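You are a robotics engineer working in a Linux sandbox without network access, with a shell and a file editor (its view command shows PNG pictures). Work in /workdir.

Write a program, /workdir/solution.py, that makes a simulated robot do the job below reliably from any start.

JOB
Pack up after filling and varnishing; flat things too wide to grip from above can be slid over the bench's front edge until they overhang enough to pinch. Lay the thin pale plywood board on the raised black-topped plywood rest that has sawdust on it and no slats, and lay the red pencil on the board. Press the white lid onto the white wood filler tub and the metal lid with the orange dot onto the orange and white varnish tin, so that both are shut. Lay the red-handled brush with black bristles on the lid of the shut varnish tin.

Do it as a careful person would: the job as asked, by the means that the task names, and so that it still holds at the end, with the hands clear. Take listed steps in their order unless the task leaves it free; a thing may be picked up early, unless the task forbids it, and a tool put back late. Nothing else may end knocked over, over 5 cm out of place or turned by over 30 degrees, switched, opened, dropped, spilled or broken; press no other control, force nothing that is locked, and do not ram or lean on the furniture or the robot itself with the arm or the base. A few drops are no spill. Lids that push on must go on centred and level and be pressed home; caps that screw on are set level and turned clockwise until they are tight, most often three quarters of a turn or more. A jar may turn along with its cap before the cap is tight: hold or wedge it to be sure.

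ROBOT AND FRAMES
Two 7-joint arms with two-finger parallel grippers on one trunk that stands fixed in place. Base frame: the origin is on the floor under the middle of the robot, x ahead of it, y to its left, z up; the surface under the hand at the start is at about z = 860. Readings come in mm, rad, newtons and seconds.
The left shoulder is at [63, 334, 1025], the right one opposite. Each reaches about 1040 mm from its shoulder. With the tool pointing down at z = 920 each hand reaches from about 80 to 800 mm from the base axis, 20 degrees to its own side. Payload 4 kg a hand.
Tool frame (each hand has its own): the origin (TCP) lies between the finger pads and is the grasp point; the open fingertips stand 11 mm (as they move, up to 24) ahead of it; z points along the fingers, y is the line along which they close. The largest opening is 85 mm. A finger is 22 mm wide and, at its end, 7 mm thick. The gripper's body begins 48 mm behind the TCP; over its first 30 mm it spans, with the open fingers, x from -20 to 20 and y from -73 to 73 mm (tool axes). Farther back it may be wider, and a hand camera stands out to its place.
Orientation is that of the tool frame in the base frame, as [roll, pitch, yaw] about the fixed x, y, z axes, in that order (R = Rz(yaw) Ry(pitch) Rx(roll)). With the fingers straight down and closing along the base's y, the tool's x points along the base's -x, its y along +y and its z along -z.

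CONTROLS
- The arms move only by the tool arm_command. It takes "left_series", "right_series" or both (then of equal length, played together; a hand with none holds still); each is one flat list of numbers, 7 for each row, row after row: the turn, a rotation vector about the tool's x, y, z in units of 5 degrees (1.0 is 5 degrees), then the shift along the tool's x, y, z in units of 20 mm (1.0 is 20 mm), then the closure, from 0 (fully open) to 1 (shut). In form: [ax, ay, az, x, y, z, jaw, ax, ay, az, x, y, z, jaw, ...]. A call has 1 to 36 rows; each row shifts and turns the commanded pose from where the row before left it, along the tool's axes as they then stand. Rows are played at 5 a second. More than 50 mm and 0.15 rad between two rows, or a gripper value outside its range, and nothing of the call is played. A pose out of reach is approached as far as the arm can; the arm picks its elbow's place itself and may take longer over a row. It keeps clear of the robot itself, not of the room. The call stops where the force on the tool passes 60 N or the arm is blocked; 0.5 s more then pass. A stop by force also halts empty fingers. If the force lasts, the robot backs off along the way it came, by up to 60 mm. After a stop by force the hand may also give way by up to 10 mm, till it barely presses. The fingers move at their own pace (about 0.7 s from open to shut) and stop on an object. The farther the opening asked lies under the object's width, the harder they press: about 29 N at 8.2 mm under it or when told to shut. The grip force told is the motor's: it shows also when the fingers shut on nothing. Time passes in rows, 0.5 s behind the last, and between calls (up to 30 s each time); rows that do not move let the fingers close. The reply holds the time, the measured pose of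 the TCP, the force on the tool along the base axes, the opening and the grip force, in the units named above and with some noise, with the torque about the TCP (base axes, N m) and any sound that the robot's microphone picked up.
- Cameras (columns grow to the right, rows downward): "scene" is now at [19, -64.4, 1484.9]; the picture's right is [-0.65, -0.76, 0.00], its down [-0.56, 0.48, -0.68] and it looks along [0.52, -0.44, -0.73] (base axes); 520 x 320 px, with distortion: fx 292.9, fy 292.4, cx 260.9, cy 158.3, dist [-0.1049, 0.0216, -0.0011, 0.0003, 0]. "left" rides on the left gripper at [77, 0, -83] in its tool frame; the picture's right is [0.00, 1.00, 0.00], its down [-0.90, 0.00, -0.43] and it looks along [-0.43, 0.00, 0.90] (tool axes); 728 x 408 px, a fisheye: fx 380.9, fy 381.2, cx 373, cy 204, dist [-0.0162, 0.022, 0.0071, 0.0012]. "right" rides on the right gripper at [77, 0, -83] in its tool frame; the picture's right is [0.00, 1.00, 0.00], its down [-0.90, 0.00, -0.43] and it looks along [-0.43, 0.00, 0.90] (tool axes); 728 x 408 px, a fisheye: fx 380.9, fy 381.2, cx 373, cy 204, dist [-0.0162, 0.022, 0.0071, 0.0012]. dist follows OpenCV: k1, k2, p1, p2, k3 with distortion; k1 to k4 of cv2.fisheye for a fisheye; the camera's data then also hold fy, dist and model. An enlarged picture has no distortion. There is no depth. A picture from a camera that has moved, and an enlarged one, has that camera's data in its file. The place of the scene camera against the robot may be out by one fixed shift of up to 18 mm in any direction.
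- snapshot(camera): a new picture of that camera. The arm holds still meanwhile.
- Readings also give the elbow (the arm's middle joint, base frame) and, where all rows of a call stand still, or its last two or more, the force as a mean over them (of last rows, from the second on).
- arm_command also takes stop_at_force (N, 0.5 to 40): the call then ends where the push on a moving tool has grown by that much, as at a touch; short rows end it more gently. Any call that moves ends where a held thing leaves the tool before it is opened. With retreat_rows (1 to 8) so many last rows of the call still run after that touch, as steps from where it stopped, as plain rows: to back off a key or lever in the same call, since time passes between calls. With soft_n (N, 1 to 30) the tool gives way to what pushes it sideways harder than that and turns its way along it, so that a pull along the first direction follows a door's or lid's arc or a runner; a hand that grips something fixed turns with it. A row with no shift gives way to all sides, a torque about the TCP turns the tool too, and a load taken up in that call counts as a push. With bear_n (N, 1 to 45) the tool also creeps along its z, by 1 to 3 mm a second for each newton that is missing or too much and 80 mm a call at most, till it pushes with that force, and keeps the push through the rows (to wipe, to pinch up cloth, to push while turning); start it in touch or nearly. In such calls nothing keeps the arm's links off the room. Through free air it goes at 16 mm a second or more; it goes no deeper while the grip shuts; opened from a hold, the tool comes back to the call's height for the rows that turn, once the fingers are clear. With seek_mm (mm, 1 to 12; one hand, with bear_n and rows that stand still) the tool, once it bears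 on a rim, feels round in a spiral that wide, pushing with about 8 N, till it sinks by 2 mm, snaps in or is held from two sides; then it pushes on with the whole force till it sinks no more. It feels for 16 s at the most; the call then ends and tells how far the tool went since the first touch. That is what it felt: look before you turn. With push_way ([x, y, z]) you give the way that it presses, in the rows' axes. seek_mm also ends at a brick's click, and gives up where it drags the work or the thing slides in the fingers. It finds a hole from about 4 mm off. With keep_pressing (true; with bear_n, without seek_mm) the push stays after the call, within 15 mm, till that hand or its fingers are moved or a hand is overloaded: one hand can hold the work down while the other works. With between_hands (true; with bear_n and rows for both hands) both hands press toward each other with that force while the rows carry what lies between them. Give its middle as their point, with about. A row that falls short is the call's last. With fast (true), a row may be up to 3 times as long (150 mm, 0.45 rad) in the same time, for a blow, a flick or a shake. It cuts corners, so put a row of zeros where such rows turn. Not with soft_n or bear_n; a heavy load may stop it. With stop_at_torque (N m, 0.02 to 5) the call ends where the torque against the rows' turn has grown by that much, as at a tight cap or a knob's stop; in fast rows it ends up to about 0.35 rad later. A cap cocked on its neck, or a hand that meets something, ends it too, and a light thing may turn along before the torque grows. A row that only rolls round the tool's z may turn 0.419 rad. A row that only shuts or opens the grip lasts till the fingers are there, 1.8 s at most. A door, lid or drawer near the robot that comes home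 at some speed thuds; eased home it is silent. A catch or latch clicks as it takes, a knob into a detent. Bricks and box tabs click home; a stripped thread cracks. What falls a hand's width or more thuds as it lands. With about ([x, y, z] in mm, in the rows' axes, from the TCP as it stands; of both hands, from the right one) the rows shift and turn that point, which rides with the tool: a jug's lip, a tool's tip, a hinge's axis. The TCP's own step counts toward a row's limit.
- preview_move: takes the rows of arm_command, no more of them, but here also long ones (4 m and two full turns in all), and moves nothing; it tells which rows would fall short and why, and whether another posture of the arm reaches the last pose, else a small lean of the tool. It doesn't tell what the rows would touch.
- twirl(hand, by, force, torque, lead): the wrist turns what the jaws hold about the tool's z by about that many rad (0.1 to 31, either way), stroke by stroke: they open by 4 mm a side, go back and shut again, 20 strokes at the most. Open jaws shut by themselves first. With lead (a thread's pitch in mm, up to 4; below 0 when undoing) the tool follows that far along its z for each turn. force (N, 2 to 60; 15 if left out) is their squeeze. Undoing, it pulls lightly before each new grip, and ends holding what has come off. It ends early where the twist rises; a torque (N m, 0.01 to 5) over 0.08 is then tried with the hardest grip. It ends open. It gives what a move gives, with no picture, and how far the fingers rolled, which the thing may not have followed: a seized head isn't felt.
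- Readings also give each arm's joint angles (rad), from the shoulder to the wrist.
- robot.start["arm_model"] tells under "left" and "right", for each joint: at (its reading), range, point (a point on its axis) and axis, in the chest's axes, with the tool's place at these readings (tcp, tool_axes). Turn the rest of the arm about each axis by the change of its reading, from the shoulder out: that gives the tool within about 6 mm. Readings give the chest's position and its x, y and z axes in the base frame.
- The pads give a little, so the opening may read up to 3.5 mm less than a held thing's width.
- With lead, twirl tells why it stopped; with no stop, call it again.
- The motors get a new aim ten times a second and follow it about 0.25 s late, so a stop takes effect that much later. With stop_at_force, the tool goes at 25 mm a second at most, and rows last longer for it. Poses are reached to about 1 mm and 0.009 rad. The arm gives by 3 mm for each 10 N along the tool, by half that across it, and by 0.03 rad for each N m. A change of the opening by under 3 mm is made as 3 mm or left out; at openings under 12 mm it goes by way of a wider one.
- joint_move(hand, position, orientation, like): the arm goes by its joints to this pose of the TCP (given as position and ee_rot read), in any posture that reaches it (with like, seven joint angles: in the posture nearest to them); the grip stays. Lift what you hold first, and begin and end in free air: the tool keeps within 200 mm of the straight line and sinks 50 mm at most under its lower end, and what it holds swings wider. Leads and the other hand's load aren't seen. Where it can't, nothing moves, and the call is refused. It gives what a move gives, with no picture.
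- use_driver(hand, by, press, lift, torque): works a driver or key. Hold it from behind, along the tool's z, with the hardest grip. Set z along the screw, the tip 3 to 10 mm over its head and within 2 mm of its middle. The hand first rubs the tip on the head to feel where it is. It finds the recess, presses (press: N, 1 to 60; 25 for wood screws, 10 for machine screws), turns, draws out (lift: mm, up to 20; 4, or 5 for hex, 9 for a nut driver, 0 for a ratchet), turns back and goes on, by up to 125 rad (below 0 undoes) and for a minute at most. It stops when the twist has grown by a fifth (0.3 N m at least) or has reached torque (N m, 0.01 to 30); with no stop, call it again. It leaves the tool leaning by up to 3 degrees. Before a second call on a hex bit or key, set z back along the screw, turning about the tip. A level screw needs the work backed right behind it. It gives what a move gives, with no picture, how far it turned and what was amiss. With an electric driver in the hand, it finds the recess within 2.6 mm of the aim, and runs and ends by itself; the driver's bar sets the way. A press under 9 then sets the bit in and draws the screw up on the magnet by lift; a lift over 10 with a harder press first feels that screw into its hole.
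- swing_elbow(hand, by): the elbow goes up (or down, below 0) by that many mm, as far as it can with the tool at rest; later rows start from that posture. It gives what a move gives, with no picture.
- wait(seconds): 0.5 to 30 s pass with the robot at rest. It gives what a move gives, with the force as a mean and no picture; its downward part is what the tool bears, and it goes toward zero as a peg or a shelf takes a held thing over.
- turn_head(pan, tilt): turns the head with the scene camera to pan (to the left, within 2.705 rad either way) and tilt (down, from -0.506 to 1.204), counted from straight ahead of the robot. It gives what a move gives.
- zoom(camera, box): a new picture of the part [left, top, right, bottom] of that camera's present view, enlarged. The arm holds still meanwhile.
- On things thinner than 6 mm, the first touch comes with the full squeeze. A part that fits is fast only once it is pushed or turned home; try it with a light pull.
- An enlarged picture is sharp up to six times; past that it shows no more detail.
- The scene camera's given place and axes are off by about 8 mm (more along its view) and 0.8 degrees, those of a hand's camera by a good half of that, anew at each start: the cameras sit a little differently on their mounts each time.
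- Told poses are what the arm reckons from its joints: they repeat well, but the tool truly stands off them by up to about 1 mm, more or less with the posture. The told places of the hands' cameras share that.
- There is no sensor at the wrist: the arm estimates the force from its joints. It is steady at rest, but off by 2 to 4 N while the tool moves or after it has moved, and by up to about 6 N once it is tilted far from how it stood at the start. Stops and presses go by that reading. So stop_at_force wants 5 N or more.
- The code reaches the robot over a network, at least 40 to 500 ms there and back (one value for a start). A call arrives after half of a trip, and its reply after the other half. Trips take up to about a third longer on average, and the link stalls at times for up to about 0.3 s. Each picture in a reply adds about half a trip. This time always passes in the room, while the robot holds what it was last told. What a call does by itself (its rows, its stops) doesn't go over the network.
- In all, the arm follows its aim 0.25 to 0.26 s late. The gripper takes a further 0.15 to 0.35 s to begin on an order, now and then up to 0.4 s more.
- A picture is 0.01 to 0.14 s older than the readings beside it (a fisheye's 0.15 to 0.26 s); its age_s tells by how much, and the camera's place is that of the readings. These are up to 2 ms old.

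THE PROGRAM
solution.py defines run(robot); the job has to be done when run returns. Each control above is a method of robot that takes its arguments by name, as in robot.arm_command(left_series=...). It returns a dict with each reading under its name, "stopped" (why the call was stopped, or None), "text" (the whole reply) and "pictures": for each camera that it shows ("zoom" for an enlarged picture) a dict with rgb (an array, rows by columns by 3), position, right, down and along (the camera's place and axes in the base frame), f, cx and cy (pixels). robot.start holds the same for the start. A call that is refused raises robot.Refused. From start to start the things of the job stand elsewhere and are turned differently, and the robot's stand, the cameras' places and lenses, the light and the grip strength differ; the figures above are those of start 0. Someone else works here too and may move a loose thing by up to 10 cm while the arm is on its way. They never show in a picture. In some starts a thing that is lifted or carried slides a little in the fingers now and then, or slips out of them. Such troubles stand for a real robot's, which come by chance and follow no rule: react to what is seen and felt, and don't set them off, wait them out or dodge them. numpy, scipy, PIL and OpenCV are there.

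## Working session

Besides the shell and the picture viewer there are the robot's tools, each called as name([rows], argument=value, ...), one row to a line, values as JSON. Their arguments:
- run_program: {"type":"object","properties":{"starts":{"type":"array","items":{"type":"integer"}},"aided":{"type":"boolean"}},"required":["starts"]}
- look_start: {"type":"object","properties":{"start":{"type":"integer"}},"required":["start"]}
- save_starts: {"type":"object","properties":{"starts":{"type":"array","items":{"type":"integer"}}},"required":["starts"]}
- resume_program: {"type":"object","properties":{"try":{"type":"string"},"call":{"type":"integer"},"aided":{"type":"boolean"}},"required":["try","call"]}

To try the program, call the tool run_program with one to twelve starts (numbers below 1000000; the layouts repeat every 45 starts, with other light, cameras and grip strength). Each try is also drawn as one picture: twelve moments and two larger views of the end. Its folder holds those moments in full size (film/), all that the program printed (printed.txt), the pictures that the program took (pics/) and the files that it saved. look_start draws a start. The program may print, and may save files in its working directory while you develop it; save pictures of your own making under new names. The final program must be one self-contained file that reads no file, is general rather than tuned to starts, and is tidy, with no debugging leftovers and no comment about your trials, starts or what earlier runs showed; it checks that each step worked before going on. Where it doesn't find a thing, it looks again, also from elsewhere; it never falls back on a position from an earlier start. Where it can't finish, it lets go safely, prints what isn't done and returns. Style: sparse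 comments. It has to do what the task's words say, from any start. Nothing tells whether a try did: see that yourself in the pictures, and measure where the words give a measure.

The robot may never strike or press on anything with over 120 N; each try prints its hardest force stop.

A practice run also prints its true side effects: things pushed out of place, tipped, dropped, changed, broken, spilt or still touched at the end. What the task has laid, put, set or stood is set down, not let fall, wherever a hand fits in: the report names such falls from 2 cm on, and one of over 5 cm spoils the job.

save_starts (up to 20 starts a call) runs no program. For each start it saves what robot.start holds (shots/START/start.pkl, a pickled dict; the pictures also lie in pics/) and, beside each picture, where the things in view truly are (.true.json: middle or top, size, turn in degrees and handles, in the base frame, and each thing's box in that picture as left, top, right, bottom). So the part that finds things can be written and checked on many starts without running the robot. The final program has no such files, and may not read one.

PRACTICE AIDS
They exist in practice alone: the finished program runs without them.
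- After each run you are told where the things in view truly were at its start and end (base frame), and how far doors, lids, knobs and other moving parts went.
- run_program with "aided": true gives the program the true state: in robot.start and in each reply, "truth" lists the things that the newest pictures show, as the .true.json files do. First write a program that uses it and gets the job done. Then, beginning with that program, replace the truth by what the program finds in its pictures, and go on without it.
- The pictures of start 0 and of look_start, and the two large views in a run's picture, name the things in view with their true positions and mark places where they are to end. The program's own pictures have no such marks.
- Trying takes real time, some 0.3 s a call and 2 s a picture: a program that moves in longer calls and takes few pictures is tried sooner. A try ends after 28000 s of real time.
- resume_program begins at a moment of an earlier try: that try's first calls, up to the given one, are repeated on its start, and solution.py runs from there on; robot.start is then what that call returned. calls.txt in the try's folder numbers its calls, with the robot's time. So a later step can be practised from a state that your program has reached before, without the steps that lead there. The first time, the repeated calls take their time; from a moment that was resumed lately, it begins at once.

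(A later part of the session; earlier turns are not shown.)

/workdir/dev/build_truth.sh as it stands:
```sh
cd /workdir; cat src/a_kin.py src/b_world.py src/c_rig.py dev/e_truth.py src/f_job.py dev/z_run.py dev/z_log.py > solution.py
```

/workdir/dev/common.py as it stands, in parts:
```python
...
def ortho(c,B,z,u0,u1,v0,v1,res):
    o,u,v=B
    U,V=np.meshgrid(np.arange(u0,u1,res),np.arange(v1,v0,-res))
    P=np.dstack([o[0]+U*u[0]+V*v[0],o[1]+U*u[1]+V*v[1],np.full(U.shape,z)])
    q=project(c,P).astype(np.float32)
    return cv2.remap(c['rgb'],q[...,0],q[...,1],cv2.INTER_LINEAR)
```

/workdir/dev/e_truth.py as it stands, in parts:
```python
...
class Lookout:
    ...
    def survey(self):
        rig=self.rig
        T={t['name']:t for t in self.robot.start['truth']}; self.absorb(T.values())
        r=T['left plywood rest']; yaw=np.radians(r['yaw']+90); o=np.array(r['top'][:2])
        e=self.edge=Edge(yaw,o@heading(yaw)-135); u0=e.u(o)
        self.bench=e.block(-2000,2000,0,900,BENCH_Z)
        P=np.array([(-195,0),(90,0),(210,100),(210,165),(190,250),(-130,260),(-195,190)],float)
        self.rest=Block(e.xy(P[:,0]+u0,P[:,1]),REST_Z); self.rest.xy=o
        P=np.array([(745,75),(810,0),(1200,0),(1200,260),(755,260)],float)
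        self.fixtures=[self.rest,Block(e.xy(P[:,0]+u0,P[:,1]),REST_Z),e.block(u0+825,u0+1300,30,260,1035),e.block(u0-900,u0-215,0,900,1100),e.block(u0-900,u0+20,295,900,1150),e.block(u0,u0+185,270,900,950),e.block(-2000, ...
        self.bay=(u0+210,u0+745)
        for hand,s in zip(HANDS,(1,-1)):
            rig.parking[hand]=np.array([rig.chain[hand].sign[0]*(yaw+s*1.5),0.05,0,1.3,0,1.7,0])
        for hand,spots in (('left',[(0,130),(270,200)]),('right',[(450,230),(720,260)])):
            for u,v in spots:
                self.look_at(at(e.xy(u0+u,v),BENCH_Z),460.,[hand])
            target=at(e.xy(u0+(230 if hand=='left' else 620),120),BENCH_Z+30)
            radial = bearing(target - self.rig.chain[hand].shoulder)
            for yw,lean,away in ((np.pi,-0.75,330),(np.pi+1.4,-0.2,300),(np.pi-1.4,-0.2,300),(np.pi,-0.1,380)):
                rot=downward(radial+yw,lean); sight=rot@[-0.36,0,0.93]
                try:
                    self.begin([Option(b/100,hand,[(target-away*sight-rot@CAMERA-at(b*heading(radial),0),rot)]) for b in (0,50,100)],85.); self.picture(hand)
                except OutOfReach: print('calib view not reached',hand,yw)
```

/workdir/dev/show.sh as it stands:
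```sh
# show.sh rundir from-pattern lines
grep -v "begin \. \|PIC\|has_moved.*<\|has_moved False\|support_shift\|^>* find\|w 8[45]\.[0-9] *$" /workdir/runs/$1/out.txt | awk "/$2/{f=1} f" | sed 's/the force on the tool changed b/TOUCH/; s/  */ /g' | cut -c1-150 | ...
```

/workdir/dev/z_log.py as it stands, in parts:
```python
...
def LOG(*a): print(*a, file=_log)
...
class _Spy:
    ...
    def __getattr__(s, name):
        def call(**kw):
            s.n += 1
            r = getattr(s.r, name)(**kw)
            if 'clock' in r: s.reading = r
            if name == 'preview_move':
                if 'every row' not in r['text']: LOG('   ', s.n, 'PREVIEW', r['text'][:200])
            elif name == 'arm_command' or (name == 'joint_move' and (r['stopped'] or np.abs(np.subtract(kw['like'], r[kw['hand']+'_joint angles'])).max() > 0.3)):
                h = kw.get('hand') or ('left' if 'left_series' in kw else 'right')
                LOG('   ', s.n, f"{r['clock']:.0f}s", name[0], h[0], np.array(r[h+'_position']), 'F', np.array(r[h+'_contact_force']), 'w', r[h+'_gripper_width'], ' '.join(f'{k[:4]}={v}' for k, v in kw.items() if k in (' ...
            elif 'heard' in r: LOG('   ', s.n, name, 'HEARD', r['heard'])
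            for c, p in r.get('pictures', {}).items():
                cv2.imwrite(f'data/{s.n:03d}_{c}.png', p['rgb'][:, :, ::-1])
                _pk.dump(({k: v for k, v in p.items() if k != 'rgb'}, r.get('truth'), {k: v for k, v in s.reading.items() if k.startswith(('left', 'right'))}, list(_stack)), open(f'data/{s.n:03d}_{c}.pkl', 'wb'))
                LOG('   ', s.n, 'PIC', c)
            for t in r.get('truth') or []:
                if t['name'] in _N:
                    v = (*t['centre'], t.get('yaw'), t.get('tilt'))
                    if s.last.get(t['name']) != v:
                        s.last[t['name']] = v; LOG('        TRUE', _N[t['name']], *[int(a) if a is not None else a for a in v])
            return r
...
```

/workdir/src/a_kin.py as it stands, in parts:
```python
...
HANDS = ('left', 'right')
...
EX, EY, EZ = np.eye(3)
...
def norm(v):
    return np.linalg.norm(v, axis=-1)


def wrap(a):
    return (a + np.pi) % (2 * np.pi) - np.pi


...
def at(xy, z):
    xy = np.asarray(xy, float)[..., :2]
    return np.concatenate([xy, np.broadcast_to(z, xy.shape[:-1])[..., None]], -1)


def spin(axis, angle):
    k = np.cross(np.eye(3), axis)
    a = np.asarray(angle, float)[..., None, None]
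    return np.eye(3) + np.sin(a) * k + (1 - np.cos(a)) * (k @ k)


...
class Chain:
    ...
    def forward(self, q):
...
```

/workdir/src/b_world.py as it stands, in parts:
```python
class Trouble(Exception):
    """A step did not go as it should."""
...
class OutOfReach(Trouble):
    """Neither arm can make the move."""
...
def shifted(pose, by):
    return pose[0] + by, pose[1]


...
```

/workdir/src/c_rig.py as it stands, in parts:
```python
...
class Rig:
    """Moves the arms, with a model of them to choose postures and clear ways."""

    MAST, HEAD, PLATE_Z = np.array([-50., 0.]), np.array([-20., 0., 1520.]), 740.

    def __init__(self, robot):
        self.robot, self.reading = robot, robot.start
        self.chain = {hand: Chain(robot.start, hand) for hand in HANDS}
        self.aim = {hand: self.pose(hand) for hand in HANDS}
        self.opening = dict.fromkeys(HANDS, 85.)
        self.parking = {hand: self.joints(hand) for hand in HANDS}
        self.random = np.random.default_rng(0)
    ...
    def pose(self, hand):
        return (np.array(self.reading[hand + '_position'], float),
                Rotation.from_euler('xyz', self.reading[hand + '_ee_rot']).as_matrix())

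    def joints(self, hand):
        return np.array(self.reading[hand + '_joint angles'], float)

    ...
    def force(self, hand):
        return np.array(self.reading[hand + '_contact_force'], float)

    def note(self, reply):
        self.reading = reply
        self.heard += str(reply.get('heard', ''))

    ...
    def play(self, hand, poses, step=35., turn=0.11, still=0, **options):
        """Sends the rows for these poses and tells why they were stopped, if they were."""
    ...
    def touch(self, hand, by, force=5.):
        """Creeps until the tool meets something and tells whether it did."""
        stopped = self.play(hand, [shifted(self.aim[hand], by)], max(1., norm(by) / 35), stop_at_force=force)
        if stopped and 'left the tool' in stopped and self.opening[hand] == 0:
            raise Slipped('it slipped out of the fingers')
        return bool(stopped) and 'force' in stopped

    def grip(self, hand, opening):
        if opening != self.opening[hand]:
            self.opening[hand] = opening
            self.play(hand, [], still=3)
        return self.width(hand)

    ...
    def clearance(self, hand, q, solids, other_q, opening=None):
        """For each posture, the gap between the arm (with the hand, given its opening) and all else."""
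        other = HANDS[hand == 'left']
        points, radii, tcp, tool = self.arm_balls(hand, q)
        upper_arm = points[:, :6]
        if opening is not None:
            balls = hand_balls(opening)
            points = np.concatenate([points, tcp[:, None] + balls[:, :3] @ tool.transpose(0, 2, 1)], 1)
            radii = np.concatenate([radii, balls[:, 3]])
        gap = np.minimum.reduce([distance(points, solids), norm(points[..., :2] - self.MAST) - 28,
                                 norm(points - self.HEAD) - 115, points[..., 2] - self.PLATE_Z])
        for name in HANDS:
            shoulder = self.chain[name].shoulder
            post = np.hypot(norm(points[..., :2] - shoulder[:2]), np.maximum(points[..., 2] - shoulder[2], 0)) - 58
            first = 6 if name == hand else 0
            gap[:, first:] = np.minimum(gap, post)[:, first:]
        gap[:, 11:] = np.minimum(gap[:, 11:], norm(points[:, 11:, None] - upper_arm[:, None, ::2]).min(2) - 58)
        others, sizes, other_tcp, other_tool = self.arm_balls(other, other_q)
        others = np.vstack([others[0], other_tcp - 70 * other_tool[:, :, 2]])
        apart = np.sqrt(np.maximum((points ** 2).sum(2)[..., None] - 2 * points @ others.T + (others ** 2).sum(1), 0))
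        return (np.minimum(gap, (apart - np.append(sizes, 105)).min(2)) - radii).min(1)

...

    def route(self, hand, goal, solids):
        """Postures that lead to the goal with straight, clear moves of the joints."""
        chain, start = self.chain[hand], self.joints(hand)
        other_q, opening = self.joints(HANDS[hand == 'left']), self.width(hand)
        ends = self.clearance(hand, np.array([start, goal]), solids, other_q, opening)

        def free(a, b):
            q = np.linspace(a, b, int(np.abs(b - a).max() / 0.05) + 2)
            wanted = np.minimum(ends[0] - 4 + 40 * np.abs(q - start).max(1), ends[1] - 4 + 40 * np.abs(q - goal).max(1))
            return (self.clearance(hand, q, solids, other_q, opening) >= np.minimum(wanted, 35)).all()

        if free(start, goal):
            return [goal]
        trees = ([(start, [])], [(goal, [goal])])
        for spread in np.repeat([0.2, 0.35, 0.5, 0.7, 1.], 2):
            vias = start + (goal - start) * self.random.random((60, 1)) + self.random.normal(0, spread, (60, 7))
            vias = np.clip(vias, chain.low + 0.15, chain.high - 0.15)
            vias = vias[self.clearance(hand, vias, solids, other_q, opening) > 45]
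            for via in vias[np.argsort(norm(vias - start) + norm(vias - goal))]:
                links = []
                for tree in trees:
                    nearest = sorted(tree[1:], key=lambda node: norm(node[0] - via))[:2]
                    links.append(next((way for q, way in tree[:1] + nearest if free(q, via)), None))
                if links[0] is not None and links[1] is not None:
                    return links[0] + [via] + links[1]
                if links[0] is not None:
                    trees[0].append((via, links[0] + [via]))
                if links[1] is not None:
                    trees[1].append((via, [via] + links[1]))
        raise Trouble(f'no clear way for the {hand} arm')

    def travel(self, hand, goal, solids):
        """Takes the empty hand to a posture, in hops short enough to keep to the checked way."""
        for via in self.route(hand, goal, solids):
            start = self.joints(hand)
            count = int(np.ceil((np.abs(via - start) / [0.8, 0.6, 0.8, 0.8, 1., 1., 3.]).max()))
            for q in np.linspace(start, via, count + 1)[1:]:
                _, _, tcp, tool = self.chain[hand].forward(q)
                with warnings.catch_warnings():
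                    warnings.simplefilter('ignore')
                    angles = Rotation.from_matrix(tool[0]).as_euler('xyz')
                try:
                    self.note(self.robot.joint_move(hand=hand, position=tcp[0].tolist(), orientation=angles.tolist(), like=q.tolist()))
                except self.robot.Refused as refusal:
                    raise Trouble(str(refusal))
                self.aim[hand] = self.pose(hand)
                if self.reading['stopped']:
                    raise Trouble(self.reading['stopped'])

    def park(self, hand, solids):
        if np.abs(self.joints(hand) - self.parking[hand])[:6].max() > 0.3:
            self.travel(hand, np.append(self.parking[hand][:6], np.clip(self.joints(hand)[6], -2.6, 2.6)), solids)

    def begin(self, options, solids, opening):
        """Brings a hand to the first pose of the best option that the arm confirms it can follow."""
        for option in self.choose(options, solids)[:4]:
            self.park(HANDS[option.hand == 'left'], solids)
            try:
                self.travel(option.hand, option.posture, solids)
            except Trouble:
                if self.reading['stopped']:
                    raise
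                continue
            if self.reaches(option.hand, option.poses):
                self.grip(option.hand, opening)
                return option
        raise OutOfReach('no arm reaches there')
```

resume_program(try="013_start3", call=361, aided=true)

```text
start 3: the program ran to its end; ended at 674 s after 10 calls; force stops 0; side effects: shelf small paint tin tipped; spilled 736 ml or g; shelf small paint tin was pushed out of place; something was spilt; picture: runs/014_start3/film.png
truly, at the start (base frame, mm): plywood shim middle [554.0, 112.0, 864.0], turned -90.0 degrees; left plywood rest top [460.0, 380.0, 970.0], turned -90.0 degrees; wood filler tub middle [710.0, -87.0, 917.0], turned -52.0 degrees; wood varnish tin middle [768.0, -247.0, 918.0], turned -163.0 degrees; glue brush middle [544.0, -302.0, 867.0], turned 81.0 degrees; lid middle [410.0, -220.0, 862.0], turned -90.0 degrees; pencil middle [542.0, -90.0, 864.0], turned 147.0 degrees; alcohol bottle cap middle [660.0, 525.0, 1014.0], turned -55.0 degrees; filler tub lid middle [410.0, -50.0, 865.0], turned -90.0 degrees; toolbox latch middle [663.0, 643.0, 1009.0], turned to 0.0 degrees (shut 0.0, open 100.0); toolbox handle middle [667.0, 708.0, 1072.0], turned to -0.0 degrees (shut 0.0, open 90.0); rubbing alcohol bottle middle [660.0, 525.0, 939.0], turned -55.0 degrees; toolbox lid middle [670.0, 750.0, 1049.0], turned to -0.0 degrees (shut 0.0, open 105.0); spare clamp pad middle [575.0, 237.0, 974.0], turned -65.0 degrees; blue spray bottle trigger middle [775.0, 570.0, 1056.0], turned to -0.0 degrees (shut 0.0, open 22.0); black toolbox middle [670.0, 750.0, 927.0], turned -4.0 degrees
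truly, at the end (base frame, mm): plywood shim middle [456.0, 376.0, 974.0], turned -57.0 degrees; left plywood rest top [460.0, 380.0, 970.0], turned -90.0 degrees; wood filler tub middle [712.0, -88.0, 917.0], turned -53.0 degrees; wood varnish tin middle [801.0, -282.0, 917.0], turned -173.0 degrees; glue brush middle [544.0, -302.0, 867.0], turned 81.0 degrees; lid middle [946.0, -323.0, 862.0], turned -152.0 degrees; pencil middle [456.0, 376.0, 983.0], turned -147.0 degrees; filler tub lid middle [712.0, -88.0, 972.0], turned -84.0 degrees; vacuum nozzle middle [880.0, -105.0, 887.0], turned -90.0 degrees; vacuum hose middle [990.0, -95.0, 917.0]; steel lacing needle middle [679.0, -568.0, 863.0], turned 90.0 degrees; grey shop rag middle [798.0, 84.0, 874.0], its own corners [[724.0, 146.0, 881.0], [777.0, 85.0, 861.0], [835.0, -2.0, 861.0], [874.0, 118.0, 872.0]], 40% lying open; sanded pine slat middle [550.0, -605.0, 980.0], turned -90.0 degrees; rough cut pine slat middle [526.0, -604.0, 1020.0], turned -90.0 degrees; sanded pine slat middle [538.0, -615.0, 1000.0], turned -90.0 degrees; sanded pine slat middle [508.0, -603.0, 980.0], turned -90.0 degrees
truly, parts that move: toolbox latch turns from 0 (shut) to 100 (open) degrees: 0 at the start, 0 to 0 on the way, 0 at the end; toolbox handle turns from 0 (shut) to 90 (open) degrees: -0 at the start, -0 to -0 on the way, -0 at the end; toolbox lid turns from 0 (shut) to 105 (open) degrees: -0 at the start, -0 to -0 on the way, -0 at the end; blue spray bottle trigger turns from 0 (shut) to 22 (open) degrees: -0 at the start, -0 to -0 on the way, -0 at the end; bar clamp jaw slides from -16 (shut) to 227 (open) mm: -0.6 at the start, -0.6 to -0.6 on the way, -0.6 at the end; bar clamp screw handle turns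 from -180 (shut) to 1440 (open) degrees: 0 at the start, 0 to 0 on the way, 0 at the end; bar clamp jaw slides from -10 (shut) to 230 (open) mm: -0.6 at the start, -0.6 to -0.6 on the way, -0.6 at the end
665.1 [ 669.4 -237.1  983.5] [ 0.2 -0.4 -0.1] [([768.0, -247.0, 918.0], 0), ([741.0, -244.0, 979.0], 0)] None 
667.4 [ 687.8 -238.4  983.9] [-1.9 -0.5 -0.8] [([768.0, -247.0, 918.0], 0), ([743.0, -245.0, 979.0], 0)] None 
668.7 [ 697.4 -239.5  983.5] [-1.3 -2.1 -0.2] [([768.0, -247.0, 918.0], 0), ([752.0, -246.0, 979.0], 0)] None 
669.7 [ 702.5 -240.3  983.8] [-1.  -2.9 -1.7] [([768.0, -247.0, 918.0], 0), ([757.0, -247.0, 979.0], 0)] None 
670.7 [ 706.7 -240.9  983.1] [-0.9 -2.9 -0.6] [([768.0, -247.0, 918.0], 0), ([762.0, -248.0, 979.0], 0)] None 
671.4 [ 709.8 -240.7  983.4] [-0.6 -1.1 -0.6] [([768.0, -247.0, 918.0], 0), ([764.0, -247.0, 979.0], 0)] None 
672.4 [ 711.8 -241.8  983.9] [ 0.1  1.4 -2. ] [([782.0, -263.0, 941.0], 49), ([836.0, -327.0, 991.0], 34)] None 
673.3 [ 714.5 -241.8  983.8] [-0.3  0.5 -2.3] [([787.0, -199.0, 923.0], 99), ([946.0, -323.0, 862.0], 180)] None 
674.1 [ 716.7 -242.   982.9] [-0.1  0.1 -1.2] [([801.0, -274.0, 917.0], 94), ([946.0, -323.0, 862.0], 180)] None
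```

```bash
cd /workdir && cat > /tmp/e.py <<'E'

def run(robot):
    rig=Rig.__new__(Rig); rig.robot=robot; rig.reading=robot.start; rig.aim={h:rig.pose(h) for h in HANDS}; rig.opening={'left':85.,'right':52.5}; rig.heard=''
    def show():
        T={t['name']:t for t in rig.reading.get('truth',[])}
        print(round(rig.reading['clock'],1),np.round(rig.pose('right')[0],1),np.round(rig.force('right'),1),[(T[k]['centre'],T[k].get('yaw'),T[k].get('tilt')) for k in ('wood varnish tin','lid') if k in T],rig.reading['stopped'],rig.heard)
        return T['lid']['tilt']
    r=robot.snapshot(camera='right')
    rig.grip('right',80.)
    show()
    d=np.array([716.4,-241.5,0])-[668.9,-236.4,0]
    for s in (0.8,0.1,0.1,0.05,0.03,0.03,0.03,0.03,0.03,0.03,0.03):
        rig.play('right',[shifted(rig.aim['right'],d*s)],2.5,stop_at_force=10.)
        if show()>5: break
    robot.snapshot(camera='right')
    for i in range(5):
        T={t['name']:t for t in robot.snapshot(camera='right')['truth']}
        print([(T[k]['centre'],T[k].get('yaw'),T[k].get('tilt')) for k in ('wood varnish tin','lid') if k in T])
E
cat src/a_kin.py src/b_world.py src/c_rig.py /tmp/e.py > solution.py
```

```text
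(no output)
```

resume_program(try="013_start3", call=361, aided=true)

```text
start 3: the program ran to its end; ended at 676 s after 15 calls; force stops 0; side effects: none; picture: runs/015_start3/film.png
truly, at the start (base frame, mm): plywood shim middle [554.0, 112.0, 864.0], turned -90.0 degrees; left plywood rest top [460.0, 380.0, 970.0], turned -90.0 degrees; wood filler tub middle [710.0, -87.0, 917.0], turned -52.0 degrees; wood varnish tin middle [768.0, -247.0, 918.0], turned -163.0 degrees; glue brush middle [544.0, -302.0, 867.0], turned 81.0 degrees; lid middle [410.0, -220.0, 862.0], turned -90.0 degrees; pencil middle [542.0, -90.0, 864.0], turned 147.0 degrees; alcohol bottle cap middle [660.0, 525.0, 1014.0], turned -55.0 degrees; filler tub lid middle [410.0, -50.0, 865.0], turned -90.0 degrees; toolbox latch middle [663.0, 643.0, 1009.0], turned to 0.0 degrees (shut 0.0, open 100.0); toolbox handle middle [667.0, 708.0, 1072.0], turned to -0.0 degrees (shut 0.0, open 90.0); rubbing alcohol bottle middle [660.0, 525.0, 939.0], turned -55.0 degrees; toolbox lid middle [670.0, 750.0, 1049.0], turned to -0.0 degrees (shut 0.0, open 105.0); spare clamp pad middle [575.0, 237.0, 974.0], turned -65.0 degrees; blue spray bottle trigger middle [775.0, 570.0, 1056.0], turned to -0.0 degrees (shut 0.0, open 22.0); black toolbox middle [670.0, 750.0, 927.0], turned -4.0 degrees
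truly, at the end (base frame, mm): plywood shim middle [456.0, 376.0, 974.0], turned -57.0 degrees; left plywood rest top [460.0, 380.0, 970.0], turned -90.0 degrees; wood filler tub middle [712.0, -88.0, 917.0], turned -53.0 degrees; wood varnish tin middle [791.0, -204.0, 921.0], turned -166.0 degrees; glue brush middle [544.0, -302.0, 867.0], turned 81.0 degrees; lid middle [815.0, -130.0, 924.0], turned -32.0 degrees; pencil middle [456.0, 376.0, 983.0], turned -147.0 degrees; filler tub lid middle [712.0, -88.0, 972.0], turned -84.0 degrees; vacuum nozzle middle [880.0, -105.0, 887.0], turned -90.0 degrees; vacuum hose middle [990.0, -95.0, 917.0]; steel lacing needle middle [679.0, -568.0, 863.0], turned 90.0 degrees; grey shop rag middle [798.0, 84.0, 874.0], its own corners [[724.0, 145.0, 880.0], [777.0, 85.0, 861.0], [835.0, -2.0, 861.0], [874.0, 118.0, 872.0]], 40% lying open; sanded pine slat middle [550.0, -605.0, 980.0], turned -90.0 degrees; rough cut pine slat middle [526.0, -604.0, 1020.0], turned -90.0 degrees; sanded pine slat middle [538.0, -615.0, 1000.0], turned -90.0 degrees; sanded pine slat middle [508.0, -603.0, 980.0], turned -90.0 degrees
truly, parts that move: toolbox latch turns from 0 (shut) to 100 (open) degrees: 0 at the start, 0 to 0 on the way, 0 at the end; toolbox handle turns from 0 (shut) to 90 (open) degrees: -0 at the start, -0 to -0 on the way, -0 at the end; toolbox lid turns from 0 (shut) to 105 (open) degrees: -0 at the start, -0 to -0 on the way, -0 at the end; blue spray bottle trigger turns from 0 (shut) to 22 (open) degrees: -0 at the start, -0 to -0 on the way, -0 at the end
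666.8 [ 669.4 -237.1  983.7] [ 0.2 -0.3  0. ] [([768.0, -247.0, 918.0], -163.0, 0), ([741.0, -244.0, 979.0], -75.0, 0)] None 
670.5 [ 707.3 -241.   983.4] [-0.7 -2.7  0.7] [([768.0, -247.0, 918.0], -163.0, 0), ([750.0, -246.0, 979.0], -76.0, 0)] None 
671.5 [ 711.6 -241.7  983.4] [-0.7 -0.7  0.6] [([768.0, -247.0, 918.0], -163.0, 0), ([755.0, -247.0, 979.0], -76.0, 0)] None 
672.5 [ 716.8 -242.4  983.1] [-0.9  1.6 -1.3] [([768.0, -247.0, 918.0], -163.0, 0), ([760.0, -248.0, 979.0], -75.0, 0)] None 
673.3 [ 719.  -242.2  984.5] [-0.9  0.3 -1.2] [([768.0, -247.0, 918.0], -163.0, 0), ([762.0, -247.0, 979.0], -75.0, 0)] None 
674.0 [ 720.2 -242.9  983.9] [-1.6 -0.4 -0.7] [([768.0, -247.0, 918.0], -163.0, 0), ([763.0, -248.0, 979.0], -75.0, 0)] None 
675.0 [ 722.2 -242.7  984.2] [-1.7 -1.   0.3] [([768.0, -247.0, 918.0], -163.0, 0), ([765.0, -248.0, 979.0], -75.0, 0)] None 
675.8 [ 722.6 -242.3  983. ] [-8.8  0.3  1.9] [([784.0, -201.0, 926.0], -174.0, 9), ([829.0, -198.0, 1018.0], -82.0, 41)] None 
[([791.0, -200.0, 924.0], -163.0, 2), ([856.0, -136.0, 952.0], -53.0, 45)]
[([792.0, -205.0, 922.0], -164.0, 2), ([856.0, -144.0, 959.0], -62.0, 49)]
[([790.0, -205.0, 920.0], -166.0, 2), ([849.0, -151.0, 950.0], -46.0, 50)]
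[([792.0, -203.0, 920.0], -166.0, 2), ([845.0, -145.0, 949.0], -26.0, 60)]
[([791.0, -204.0, 920.0], -166.0, 2), ([831.0, -137.0, 941.0], -31.0, 60)]
```

```bash
cd /workdir && for r in 012_start1 013_start2 013_start6; do echo == $r; sh dev/show.sh $r 'centre_lid <metal' 34 | grep -v "find\|begin.*cpu0.0"; done
```

```text
== 012_start1
>> centre_lid <metal lid 699.0 -292.0 -74 z977> <tin 720.0 -290.0 -90 z860> 3.5
 416 902s j l [ 617.2 -299.3 1027.5] F [ 2.4 -0.5 0. ] w 85.1 LIKE [ 1. 1.4 -0.8 0.6 2.4 1.5 -1.8] [ 1.1 1.4 -0.7 0.6 2.3 1.5 -1.8]
 418 904s a l [ 617.1 -299.4 1027. ] F [ 2.4 -0.5 0. ] w 52.4 
<<< begin (left cost 0.11 z[ 1. 0.1 -0. ] q[ 1. 1.4 -0.8 0.6 2.4 1.5 -1.8]) cpu0.1
 419 905s a l [ 617.9 -299.7 1001.4] F [ 2.6 -0.6 1.5] w 52.4 
 420 906s a l [ 617.2 -300.6 995.1] F [ 2.2 -1.1 0.7] w 52.4 
 421 907s a l [ 616.8 -299.7 973.3] F [ 1.7 -1.5 0.2] w 52.4 stop=7.0 
 422 911s a l [ 655.7 -295.8 972.8] F [-1.5 -1.4 0.9] w 52.4 stop=10.0 
 TRUE metal lid 720 -289 979 -73 0
 423 913s a l [ 643. -296.7 972.7] F [ 1.8 -1.1 0.5] w 52.4 
 424 914s a l [ 643.4 -296.5 1027.7] F [1.5 0.3 0.2] w 52.4 
 425 917s j l [ 766. -133. 1053.9] F [ 1.3 -0.7 0.5] w 52.4 LIKE [ 0.7 1.3 -1.1 0.4 2.1 1.5 -1.4] [ 0.8 1.3 -1. 0.4 2. 1.4 -1.4]
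 426 921s j l [ 656.7 -231.1 1116.3] F [ 2.3 -0.2 0.4] w 52.4 LIKE [ 0.5 1.1 -1.7 0.5 1.6 1.4 -0.3] [ 0.5 1.1 -1.6 0.5 1.5 1.4 -0.3]
>> press_lid <metal lid 720.0 -289.0 -73 z977> <tin 720.0 -290.0 -90 z860>
 436 942s a r [ 718.8 -289.3 1064. ] F [0.2 0.9 0.1] w 20.5 
<<< begin (right cost 0.70 z[ 0.4 0. -0.9] q[-0.3 0.7 -0.8 1.2 0.6 1.1 -0.4]) cpu0.1
 437 943s a r [ 719.6 -289. 1023.6] F [ 0.1 1.2 -0.1] w 20.5 
 438 948s a r [ 719.5 -288.8 1007. ] F [-0.1 -0.2 -0.1] w 20.5 stop=5.0 TOUCH HEARD snap 
 439 956s a r [ 721.6 -288.2 1006.5] F [-7.7 -1. 16.2] w 20.5 stop=32.0 
 440 958s a r [ 719.3 -289.1 1063.1] F [ 1.1 -0.1 1.1] w 20.5 
<< press_lid True cpu0.2
> lay_brush
>> pick_and_lay <brush 720.0 -407.0 -13 z860> . [metal lid tin]
!!! begin OutOfReach no arm reaches there
!! pick_and_lay OutOfReach no arm reaches there
! lay_brush OutOfReach no arm reaches there
 448 967s a r [ 674.8 -430.2 1026.2] F [-0.3 0.1 0.1] w 50.2 
 449 968s a r [ 661.1 -438.2 1063.3] F [ 0.3 -0.3 0.1] w 50.2 
== 013_start2
>> centre_lid <metal lid 703.0 -441.0 -104 z977> <tin 725.0 -451.0 -169 z860> 3.5
 316 719s a r [ 636.9 -410.6 1038.8] F [ 0.4 -1.9 -0.9] w 52.9 
<<< begin (right cost 0.23 z[ 0. 0. -1.] q[-0.3 0.7 -0.4 0.9 0.2 1.6 -0.4]) cpu0.1
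 317 720s a r [ 637.1 -411.6 1009.3] F [-2. -1. -0.9] w 52.9 
 318 723s a r [ 637. -411.6 983.5] F [-0.5 -2.4 -1.7] w 52.9 stop=7.0 
 319 727s a r [ 675.7 -428.1 983.8] F [-4. -1.8 0. ] w 53.3 stop=10.0 
 TRUE tin 727 -452 918 -170 0
 TRUE metal lid 727 -452 979 -105 0
 320 729s a r [ 663.3 -423.7 984.1] F [ 1. -3.2 -0.8] w 52.9 
 321 731s a r [ 664.5 -423.6 1038. ] F [-0.9 -0.9 -1.6] w 52.9 
>> press_lid <metal lid 727.0 -452.0 -105 z977> <tin 725.0 -451.0 -169 z860>
 328 741s a r [ 726. -451.2 1064.3] F [-1.5 -2.5 -2.1] w 19.6 
<<< begin (right cost 0.44 z[ 0.4 -0.1 -0.9] q[-0.4 0.6 -0.4 1.1 0.3 1. -0.2]) cpu0.1
 329 742s a r [ 726. -452.4 1024.5] F [-1.5 -3.1 -2.2] w 19.6 
 330 748s a r [ 727.2 -452.4 1007. ] F [-1. -1.6 -0.8] w 19.6 stop=5.0 TOUCH HEARD snap 
 331 756s a r [ 728.4 -452.5 1006.4] F [-8.6 -0.3 14.1] w 20.0 stop=32.0 
 332 758s a r [ 726.3 -451.3 1063.2] F [-0.9 -3. -3.2] w 19.6 
<< press_lid True cpu0.1
> lay_brush
>> pick_and_lay <brush 711.0 -308.0 167 z860> . [metal lid tin]
 342 773s a r [ 712.4 -308.3 959.9] F [-1. -2.6 -1.4] w 44.0 
<<< begin (right cost 0.27 z[ 0.3 -0.1 -0.9] q[-0.1 0.7 -0.4 1.3 0.5 0.9 -0.6]) cpu0.2
 343 775s a r [ 721.9 -310.1 908.8] F [ 0.1 -1.9 -2.8] w 44.0 
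 345 778s a r [ 725.1 -310.8 889.8] F [-0.6 -1.8 -2.3] w 44.0 stop=7.0 
 346 780s a r [ 725.3 -311.1 884.5] F [-2. -2.5 0.9] w 44.0 stop=5.0 
 TRUE brush 713 -309 867 167 1
 347 781s a r [ 725.1 -311. 885. ] F [-1.1 -2.1 -2.2] w 44.0 
 348 783s a r [ 725.4 -310.8 886.1] F [-0.8 -2.1 -0.5] w 28.1 
== 013_start6
>> centre_lid <metal lid 787.0 -382.0 -90 z977> <tin 809.0 -386.0 122 z860> 3.5
 333 645s a r [ 712.4 -346.1 1027.7] F [ 0.9 -1.5 -1. ] w 52.8 
<<< begin (right cost 0.48 z[ 0.9 -0.4 -0. ] q[-2.1 -1.3 -1.7 2.1 -0.2 -0.7 -1.2]) cpu0.3
 334 646s a r [ 712.7 -346.6 997.8] F [-1.4 0. -1. ] w 52.8 
 335 647s a r [ 712.2 -345.9 972.4] F [-0.9 -1.6 -1.4] w 52.8 stop=7.0 
 336 651s a r [ 751.2 -362.3 973.4] F [-4.2 -2. -0.4] w 53.2 stop=10.0 
 TRUE tin 811 -387 918 122 0
 TRUE metal lid 810 -387 979 -87 0
 337 653s a r [ 738.8 -357.2 972.5] F [-1. -1.6 -3.3] w 52.8 
 338 654s a r [ 738.2 -357.1 1027.7] F [ 0.6 -2.4 -1.1] w 52.8 
<<< begin (right cost 0.19 z[ 0.4 -0. -0.9] q[-0.2 0.7 -0.3 0.6 0.3 1.4 -0.1]) cpu0.5
>> press_lid <metal lid 810.0 -387.0 -87 z977> <tin 809.0 -386.0 122 z860>
 349 673s a r [ 809.8 -386.9 1064. ] F [0. 0.3 1.8] w 20.0 
<<< begin (right cost 0.44 z[ 0.4 -0. -0.9] q[-0.2 0.8 -0.3 0.7 0.3 1.2 -0.1]) cpu0.1
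 350 675s a r [ 808.5 -386.8 1023.4] F [-0.9 1.1 -0.3] w 20.0 
 351 680s a r [ 809.2 -386.9 1006.8] F [-2.3 0.7 3.1] w 20.0 stop=5.0 TOUCH HEARD snap 
 352 687s a r [ 810.9 -386.7 1006.5] F [-9.3 0.1 13.1] w 20.0 stop=32.0 
 353 689s a r [ 809.2 -386.2 1063.4] F [ 0.1 -0.3 -0.2] w 20.0 
<< press_lid True cpu0.1
> lay_brush
>> pick_and_lay <brush 666.0 -335.0 -93 z860> . [metal lid tin]
 366 709s a r [ 667.6 -312.6 959.9] F [-0.7 -1.7 -1.4] w 44.5 
<<< begin (right cost 0.39 z[-0. -0.3 -0.9] q[ 0.3 0.9 0.3 0.9 0.1 1.5 -1.7]) cpu0.3
 367 710s a r [ 666.4 -322.1 909. ] F [-1.8 0.2 0.3] w 44.5 
 369 712s a r [ 666.5 -326.1 889.4] F [-0.6 0.2 -0.3] w 44.5 stop=7.0 
 370 715s a r [ 665.8 -326. 884.3] F [-0.9 -1.6 1.3] w 44.5 stop=5.0 TOUCH 
 371 716s a r [ 665.7 -326.2 887.9] F [ 0.2 -0.5 -0.1] w 44.5 
 372 717s a r [ 668.8 -325.3 897.3] F [-1.9 1.9 10.4] w 0.0 
 TRUE brush 669 -339 867 -92 0
```

```bash
cd /workdir && cat > /tmp/e.py <<'E'

def run(robot):
    rig=Rig.__new__(Rig); rig.robot=robot; rig.reading=robot.start; rig.aim={h:rig.pose(h) for h in HANDS}; rig.opening={'left':85.,'right':52.5}; rig.heard=''
    h='right'
    def T():
        t={t['name']:t for t in rig.reading.get('truth',[])}
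        return t['wood varnish tin'],t['lid']
    def show(tag):
        a,b=T()
        print(tag,np.round(rig.force(h)),a['centre'],a['tilt'],'lid',np.subtract(b['centre'],a['centre']),'rel',b['yaw']-a['yaw'],b['tilt'],(rig.reading['stopped'] or '')[:20],rig.heard)
        return b['tilt']>5
    robot.snapshot(camera=h)
    R=rig.aim[h][1]
    rig.play(h,[shifted(rig.aim[h],40*EZ)])
    for want in WANT:
        a,b=T(); rig.grip(h,40.)
        rig.play(h,[(at(b['centre'],1012),R)])
        rig.touch(h,-14*EZ)
        d=wrap(np.radians(want-(b['yaw']-a['yaw'])))
        rig.play(h,[(at(np.array(a['centre'])+[-15,0,0],rig.aim[h][0][2]),spin(EZ,d)@R)],3.,0.05,bear_n=4.)
        rig.play(h,[shifted(rig.aim[h],15*EZ)]); rig.grip(h,52.5)
        if show('turned'): return
        a,b=T(); c=np.array(a['centre']); e=-R[:,0]*np.sign(-R[0,0])
        rig.play(h,[(at(c-85*e,1015),R),(at(c-85*e,984),R)],15.)
        rig.play(h,[(at(c-54.5*e,984),R)],2.5,stop_at_force=10.)
        if show('centred'): return
        a,b=T(); c=np.array(a['centre'])
        rig.play(h,[(at(c-70*e,984),R),(at(c-70*e,1020),R)],10.); rig.grip(h,1.)
        rig.play(h,[(at(c+[0,75,0],1020),R),(at(c+[0,75,0],1002.8),R)],15.)
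        rig.play(h,[(at(c+[0,50,0],1002.8),R)],2.,stop_at_force=6.)
        if show('off'): return
        rig.play(h,[shifted(rig.aim[h],[0,5,20])])
        a,b=T()
        if norm(np.subtract(a['centre'],b['centre'])[:2])<4: return
WANT=[60,70,76,80,84,100,96,92,88]
E
cat src/a_kin.py src/b_world.py src/c_rig.py /tmp/e.py > solution.py
```

```text
(no output)
```

resume_program(try="013_start3", call=361, aided=true)

```text
start 3: the program ran to its end; ended at 677 s after 8 calls; force stops 0; side effects: none; picture: runs/016_start3/film.png
truly, at the start (base frame, mm): plywood shim middle [554.0, 112.0, 864.0], turned -90.0 degrees; left plywood rest top [460.0, 380.0, 970.0], turned -90.0 degrees; wood filler tub middle [710.0, -87.0, 917.0], turned -52.0 degrees; wood varnish tin middle [768.0, -247.0, 918.0], turned -163.0 degrees; glue brush middle [544.0, -302.0, 867.0], turned 81.0 degrees; lid middle [410.0, -220.0, 862.0], turned -90.0 degrees; pencil middle [542.0, -90.0, 864.0], turned 147.0 degrees; alcohol bottle cap middle [660.0, 525.0, 1014.0], turned -55.0 degrees; filler tub lid middle [410.0, -50.0, 865.0], turned -90.0 degrees; toolbox latch middle [663.0, 643.0, 1009.0], turned to 0.0 degrees (shut 0.0, open 100.0); toolbox handle middle [667.0, 708.0, 1072.0], turned to -0.0 degrees (shut 0.0, open 90.0); rubbing alcohol bottle middle [660.0, 525.0, 939.0], turned -55.0 degrees; toolbox lid middle [670.0, 750.0, 1049.0], turned to -0.0 degrees (shut 0.0, open 105.0); spare clamp pad middle [575.0, 237.0, 974.0], turned -65.0 degrees; blue spray bottle trigger middle [775.0, 570.0, 1056.0], turned to -0.0 degrees (shut 0.0, open 22.0); black toolbox middle [670.0, 750.0, 927.0], turned -4.0 degrees
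truly, at the end (base frame, mm): plywood shim middle [456.0, 376.0, 974.0], turned -57.0 degrees; left plywood rest top [460.0, 380.0, 970.0], turned -90.0 degrees; wood filler tub middle [712.0, -88.0, 917.0], turned -53.0 degrees; wood varnish tin middle [799.0, -177.0, 929.0], turned -166.0 degrees; glue brush middle [544.0, -302.0, 867.0], turned 81.0 degrees; lid middle [751.0, -225.0, 922.0], turned -74.0 degrees; pencil middle [456.0, 376.0, 983.0], turned -147.0 degrees; filler tub lid middle [712.0, -88.0, 972.0], turned -84.0 degrees; vacuum nozzle middle [880.0, -105.0, 887.0], turned -90.0 degrees; vacuum hose middle [990.0, -95.0, 917.0]; steel lacing needle middle [679.0, -568.0, 863.0], turned 90.0 degrees; grey shop rag middle [798.0, 84.0, 874.0], its own corners [[724.0, 145.0, 880.0], [777.0, 85.0, 861.0], [835.0, -2.0, 861.0], [874.0, 118.0, 872.0]], 40% lying open; sanded pine slat middle [550.0, -605.0, 980.0], turned -90.0 degrees; rough cut pine slat middle [526.0, -604.0, 1020.0], turned -90.0 degrees; sanded pine slat middle [538.0, -615.0, 1000.0], turned -90.0 degrees; sanded pine slat middle [508.0, -603.0, 980.0], turned -90.0 degrees
truly, parts that move: toolbox latch turns from 0 (shut) to 100 (open) degrees: 0 at the start, 0 to 0 on the way, 0 at the end; toolbox handle turns from 0 (shut) to 90 (open) degrees: -0 at the start, -0 to -0 on the way, -0 at the end; toolbox lid turns from 0 (shut) to 105 (open) degrees: -0 at the start, -0 to -0 on the way, -0 at the end; blue spray bottle trigger turns from 0 (shut) to 22 (open) degrees: -0 at the start, -0 to -0 on the way, -0 at the end
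turned [-0. -1. -1.] [799.0, -177.0, 920.0] 1 lid [-51. -51.  -7.] rel 90.0 72
```

```bash
cd /workdir && cat >> dev/common.py <<'E'
import glob
NAMES={'plywood shim':'board','wood filler tub':'tub','wood varnish tin':'tin','glue brush':'brush','lid':'metal lid','pencil':'pencil','filler tub lid':'white lid'}
def load_data(f):
    c,T,R,stack=pickle.load(open(f[:-4]+'.pkl','rb'))
    c=dict(c); c['rgb']=cv2.imread(f[:-4]+'.png')[:,:,::-1].copy()
    for k in ['position','right','down','along','dist']:
        if k in c: c[k]=np.array(c[k],float)
    return c,{NAMES.get(t['name'],t['name']):t for t in T or []},R,stack
E
cat > /tmp/b.py <<'E'
import sys; sys.path.insert(0,'dev')
from common import *
ims=[]
for r in ('013_start2','013_start6','013_start3'):
  for f in sorted(glob.glob(f'runs/{r}/data/*.png')):
    c,T,R,st=load_data(f)
    if st and st[-1].startswith('find brush'):
        t=T['brush']; a=np.radians(t['yaw']); print(f,t)
        im=ortho(c,(np.array(t['centre'][:2]),np.array([np.cos(a),np.sin(a)]),np.array([-np.sin(a),np.cos(a)])),868,-110,110,-35,35,0.2)
        for u in range(-100,101,10): cv2.line(im,(int((u+110)*5),0),(int((u+110)*5),25 if u%50 else 50),(0,0,255),1)
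        ims.append(im); break
cv2.imwrite('/tmp/m.png',np.vstack(ims)[:,:,::-1])
E
python /tmp/b.py
```

```text
runs/013_start2/data/339_right.png {'name': 'glue brush', 'centre': [711.0, -308.0, 867.0], 'size': [176.0, 41.0, 13.0], 'yaw': 167.0, 'tilt': 0, 'foot_top_z': [860.0, 873.0], 'handles': [[761.0, -319.0, 866.0]]}
runs/013_start6/data/361_right.png {'name': 'glue brush', 'centre': [666.0, -335.0, 867.0], 'size': [176.0, 41.0, 13.0], 'yaw': -93.0, 'tilt': 0, 'foot_top_z': [860.0, 873.0], 'handles': [[668.0, -284.0, 866.0]]}
runs/013_start3/data/383_right.png {'name': 'glue brush', 'centre': [544.0, -302.0, 867.0], 'size': [176.0, 41.0, 13.0], 'yaw': 81.0, 'tilt': 0, 'foot_top_z': [860.0, 873.0], 'handles': [[536.0, -353.0, 866.0]]}
```

View /tmp/m.png

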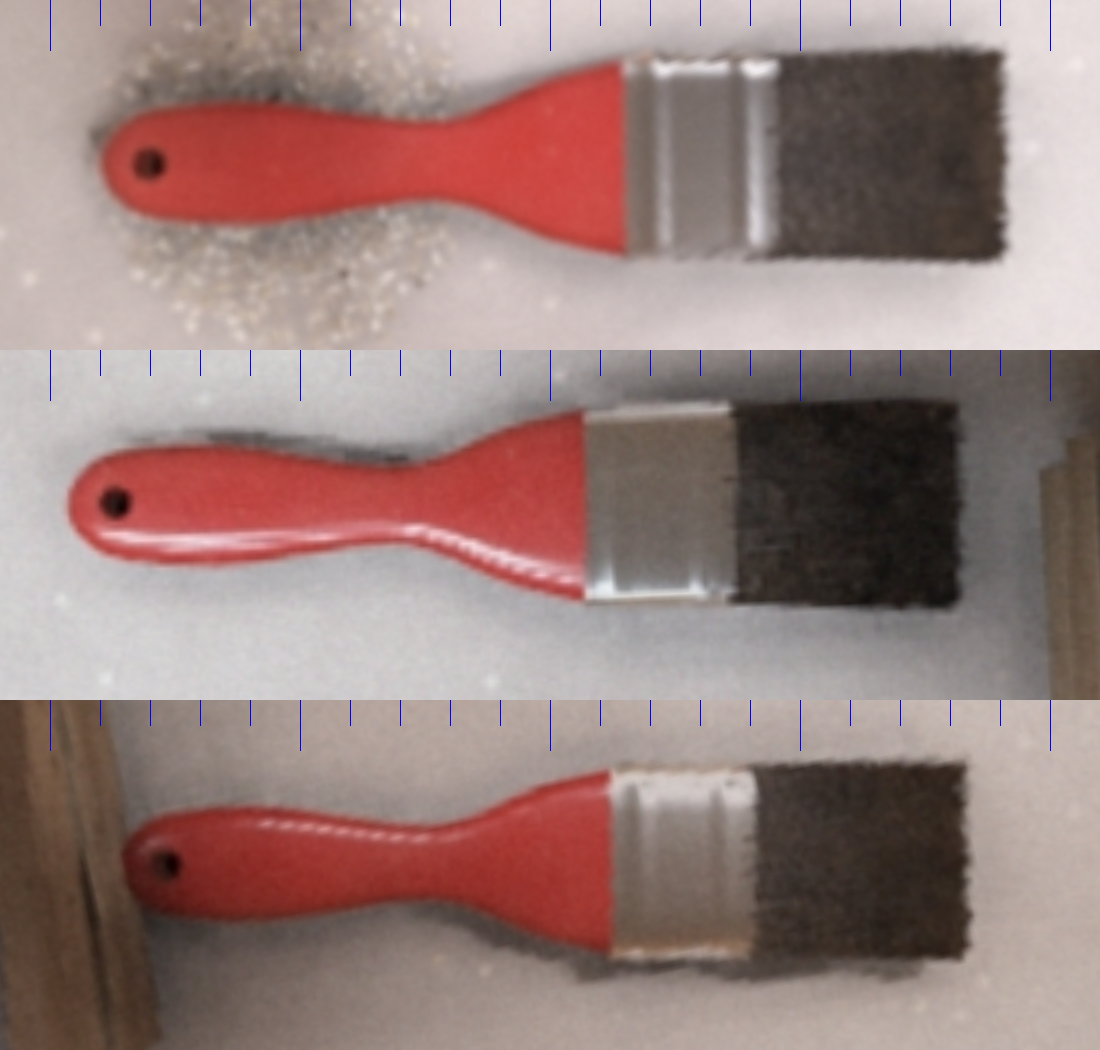

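```bash
cd /workdir && python - <<'E'
p='src/c_rig.py'; s=open(p).read()
s=s.replace("MAST, HEAD, PLATE_Z = np.array([-50., 0.]), np.array([-20., 0., 1520.]), 740.","MAST, HEAD, PLATE_Z, CEILING = np.array([-50., 0.]), np.array([-20., 0., 1520.]), 740., 1850.")
s=s.replace("points[..., 2] - self.PLATE_Z])","points[..., 2] - self.PLATE_Z, self.CEILING - points[..., 2]])")
s=s.replace("""            gap[:, first:] = np.minimum(gap, post)[:, first:]""","""            gap[:, first:] = np.minimum(gap, post - 15 * (name != hand))[:, first:]""")
s=s.replace("(apart - np.append(sizes, 105)).min(2)","(apart - np.append(sizes, 105) - 15).min(2)")
s=s.replace("""            vias = np.clip(vias, chain.low + 0.15, chain.high - 0.15)
""","""            vias = np.clip(vias, chain.low + 0.15, chain.high - 0.15)
            vias[:, 3] = np.maximum(vias[:, 3], 0.6)
""")
a=s.index("    def travel("); b=s.index("    def park(")
s=s[:a]+'''    def hop(self, hand, q):
        """One move by the joints; tells whether the arm took the posture that was asked."""
        _, _, tcp, tool = self.chain[hand].forward(q)
        with warnings.catch_warnings():
            warnings.simplefilter('ignore')
            angles = Rotation.from_matrix(tool[0]).as_euler('xyz')
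        try:
            self.note(self.robot.joint_move(hand=hand, position=tcp[0].tolist(), orientation=angles.tolist(), like=q.tolist()))
        except self.robot.Refused:
            return False
        self.aim[hand] = self.pose(hand)
        if self.reading['stopped']:
            raise Trouble(self.reading['stopped'])
        return np.abs(self.joints(hand) - q).max() < 0.35

    def travel(self, hand, goal, solids):
        """Takes the empty hand to a posture, in hops short enough to keep to the checked way."""
        for stride in (1., 0.7, 0.5, 0.5):
            way = [self.joints(hand)] + self.route(hand, goal, solids, direct=stride > 0.5)
            longest = stride * np.array([0.8, 0.6, 0.8, 0.8, 1., 1., 3.])
            hops = [q for a, b in zip(way, way[1:]) for q in np.linspace(a, b, int((np.abs(b - a) / longest).max()) + 2)[1:]]
            if hops and all(self.hop(hand, q) for q in hops):
                return
        raise OutOfReach(f'no clear way for the {hand} arm')

'''+s[b:]
s=s.replace("def route(self, hand, goal, solids):","def route(self, hand, goal, solids, direct):")
s=s.replace("        if free(start, goal):\n","        if direct and free(start, goal):\n")
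s=s.replace("""                    trees[1].append((via, [via] + links[1]))
        raise Trouble(f'no clear way for the {hand} arm')""","""                    trees[1].append((via, [via] + links[1]))
        return []""")
s=s.replace("""            except Trouble:
                if self.reading['stopped']:
                    raise
                continue""","""            except OutOfReach:
                continue""")
open(p,'w').write(s)

p='dev/z_log.py'; s=open(p).read()
s=s.replace("""            s.n += 1
            r = getattr(s.r, name)(**kw)
""","""            try: r = getattr(s.r, name)(**kw)
            except s.Refused as e:
                LOG('    REFUSED', name, kw.get('hand'), np.array(kw.get('like', 0)), 'from', np.array(s.reading.get(str(kw.get('hand'))+'_joint angles', 0)), str(e)[:200]); raise
            s.n += 1
""")
open(p,'w').write(s)
E
grep -i -h "refus" runs/013_start*/calls.txt runs/013_start*/printed.txt | head -3; python - <<'E'
import pickle,numpy as np
s=pickle.load(open('/workdir/shots/2/start.pkl','rb'))
print([k for k in s]); print(s['arm_model']['left']['range'])
E
```

```text
['stopped', 'text', 'clock', 'left_position', 'left_ee_rot', 'left_contact_force', 'left_moment', 'left_gripper_width', 'left_grasp_force', 'left_joint angles', 'left_elbow', 'right_position', 'right_ee_rot', 'right_contact_force', 'right_moment', 'right_gripper_width', 'right_grasp_force', 'right_joint angles', 'right_elbow', 'chest position', 'chest axes', 'head pan, tilt', 'pictures', 'arm_model']
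[[-3.05433, 3.05433], [-2.19911, 2.19911], [-3.05433, 3.05433], [0.03491, 2.53073], [-3.05433, 3.05433], [-2.04204, 2.04204], [-3.05433, 3.05433]]
```

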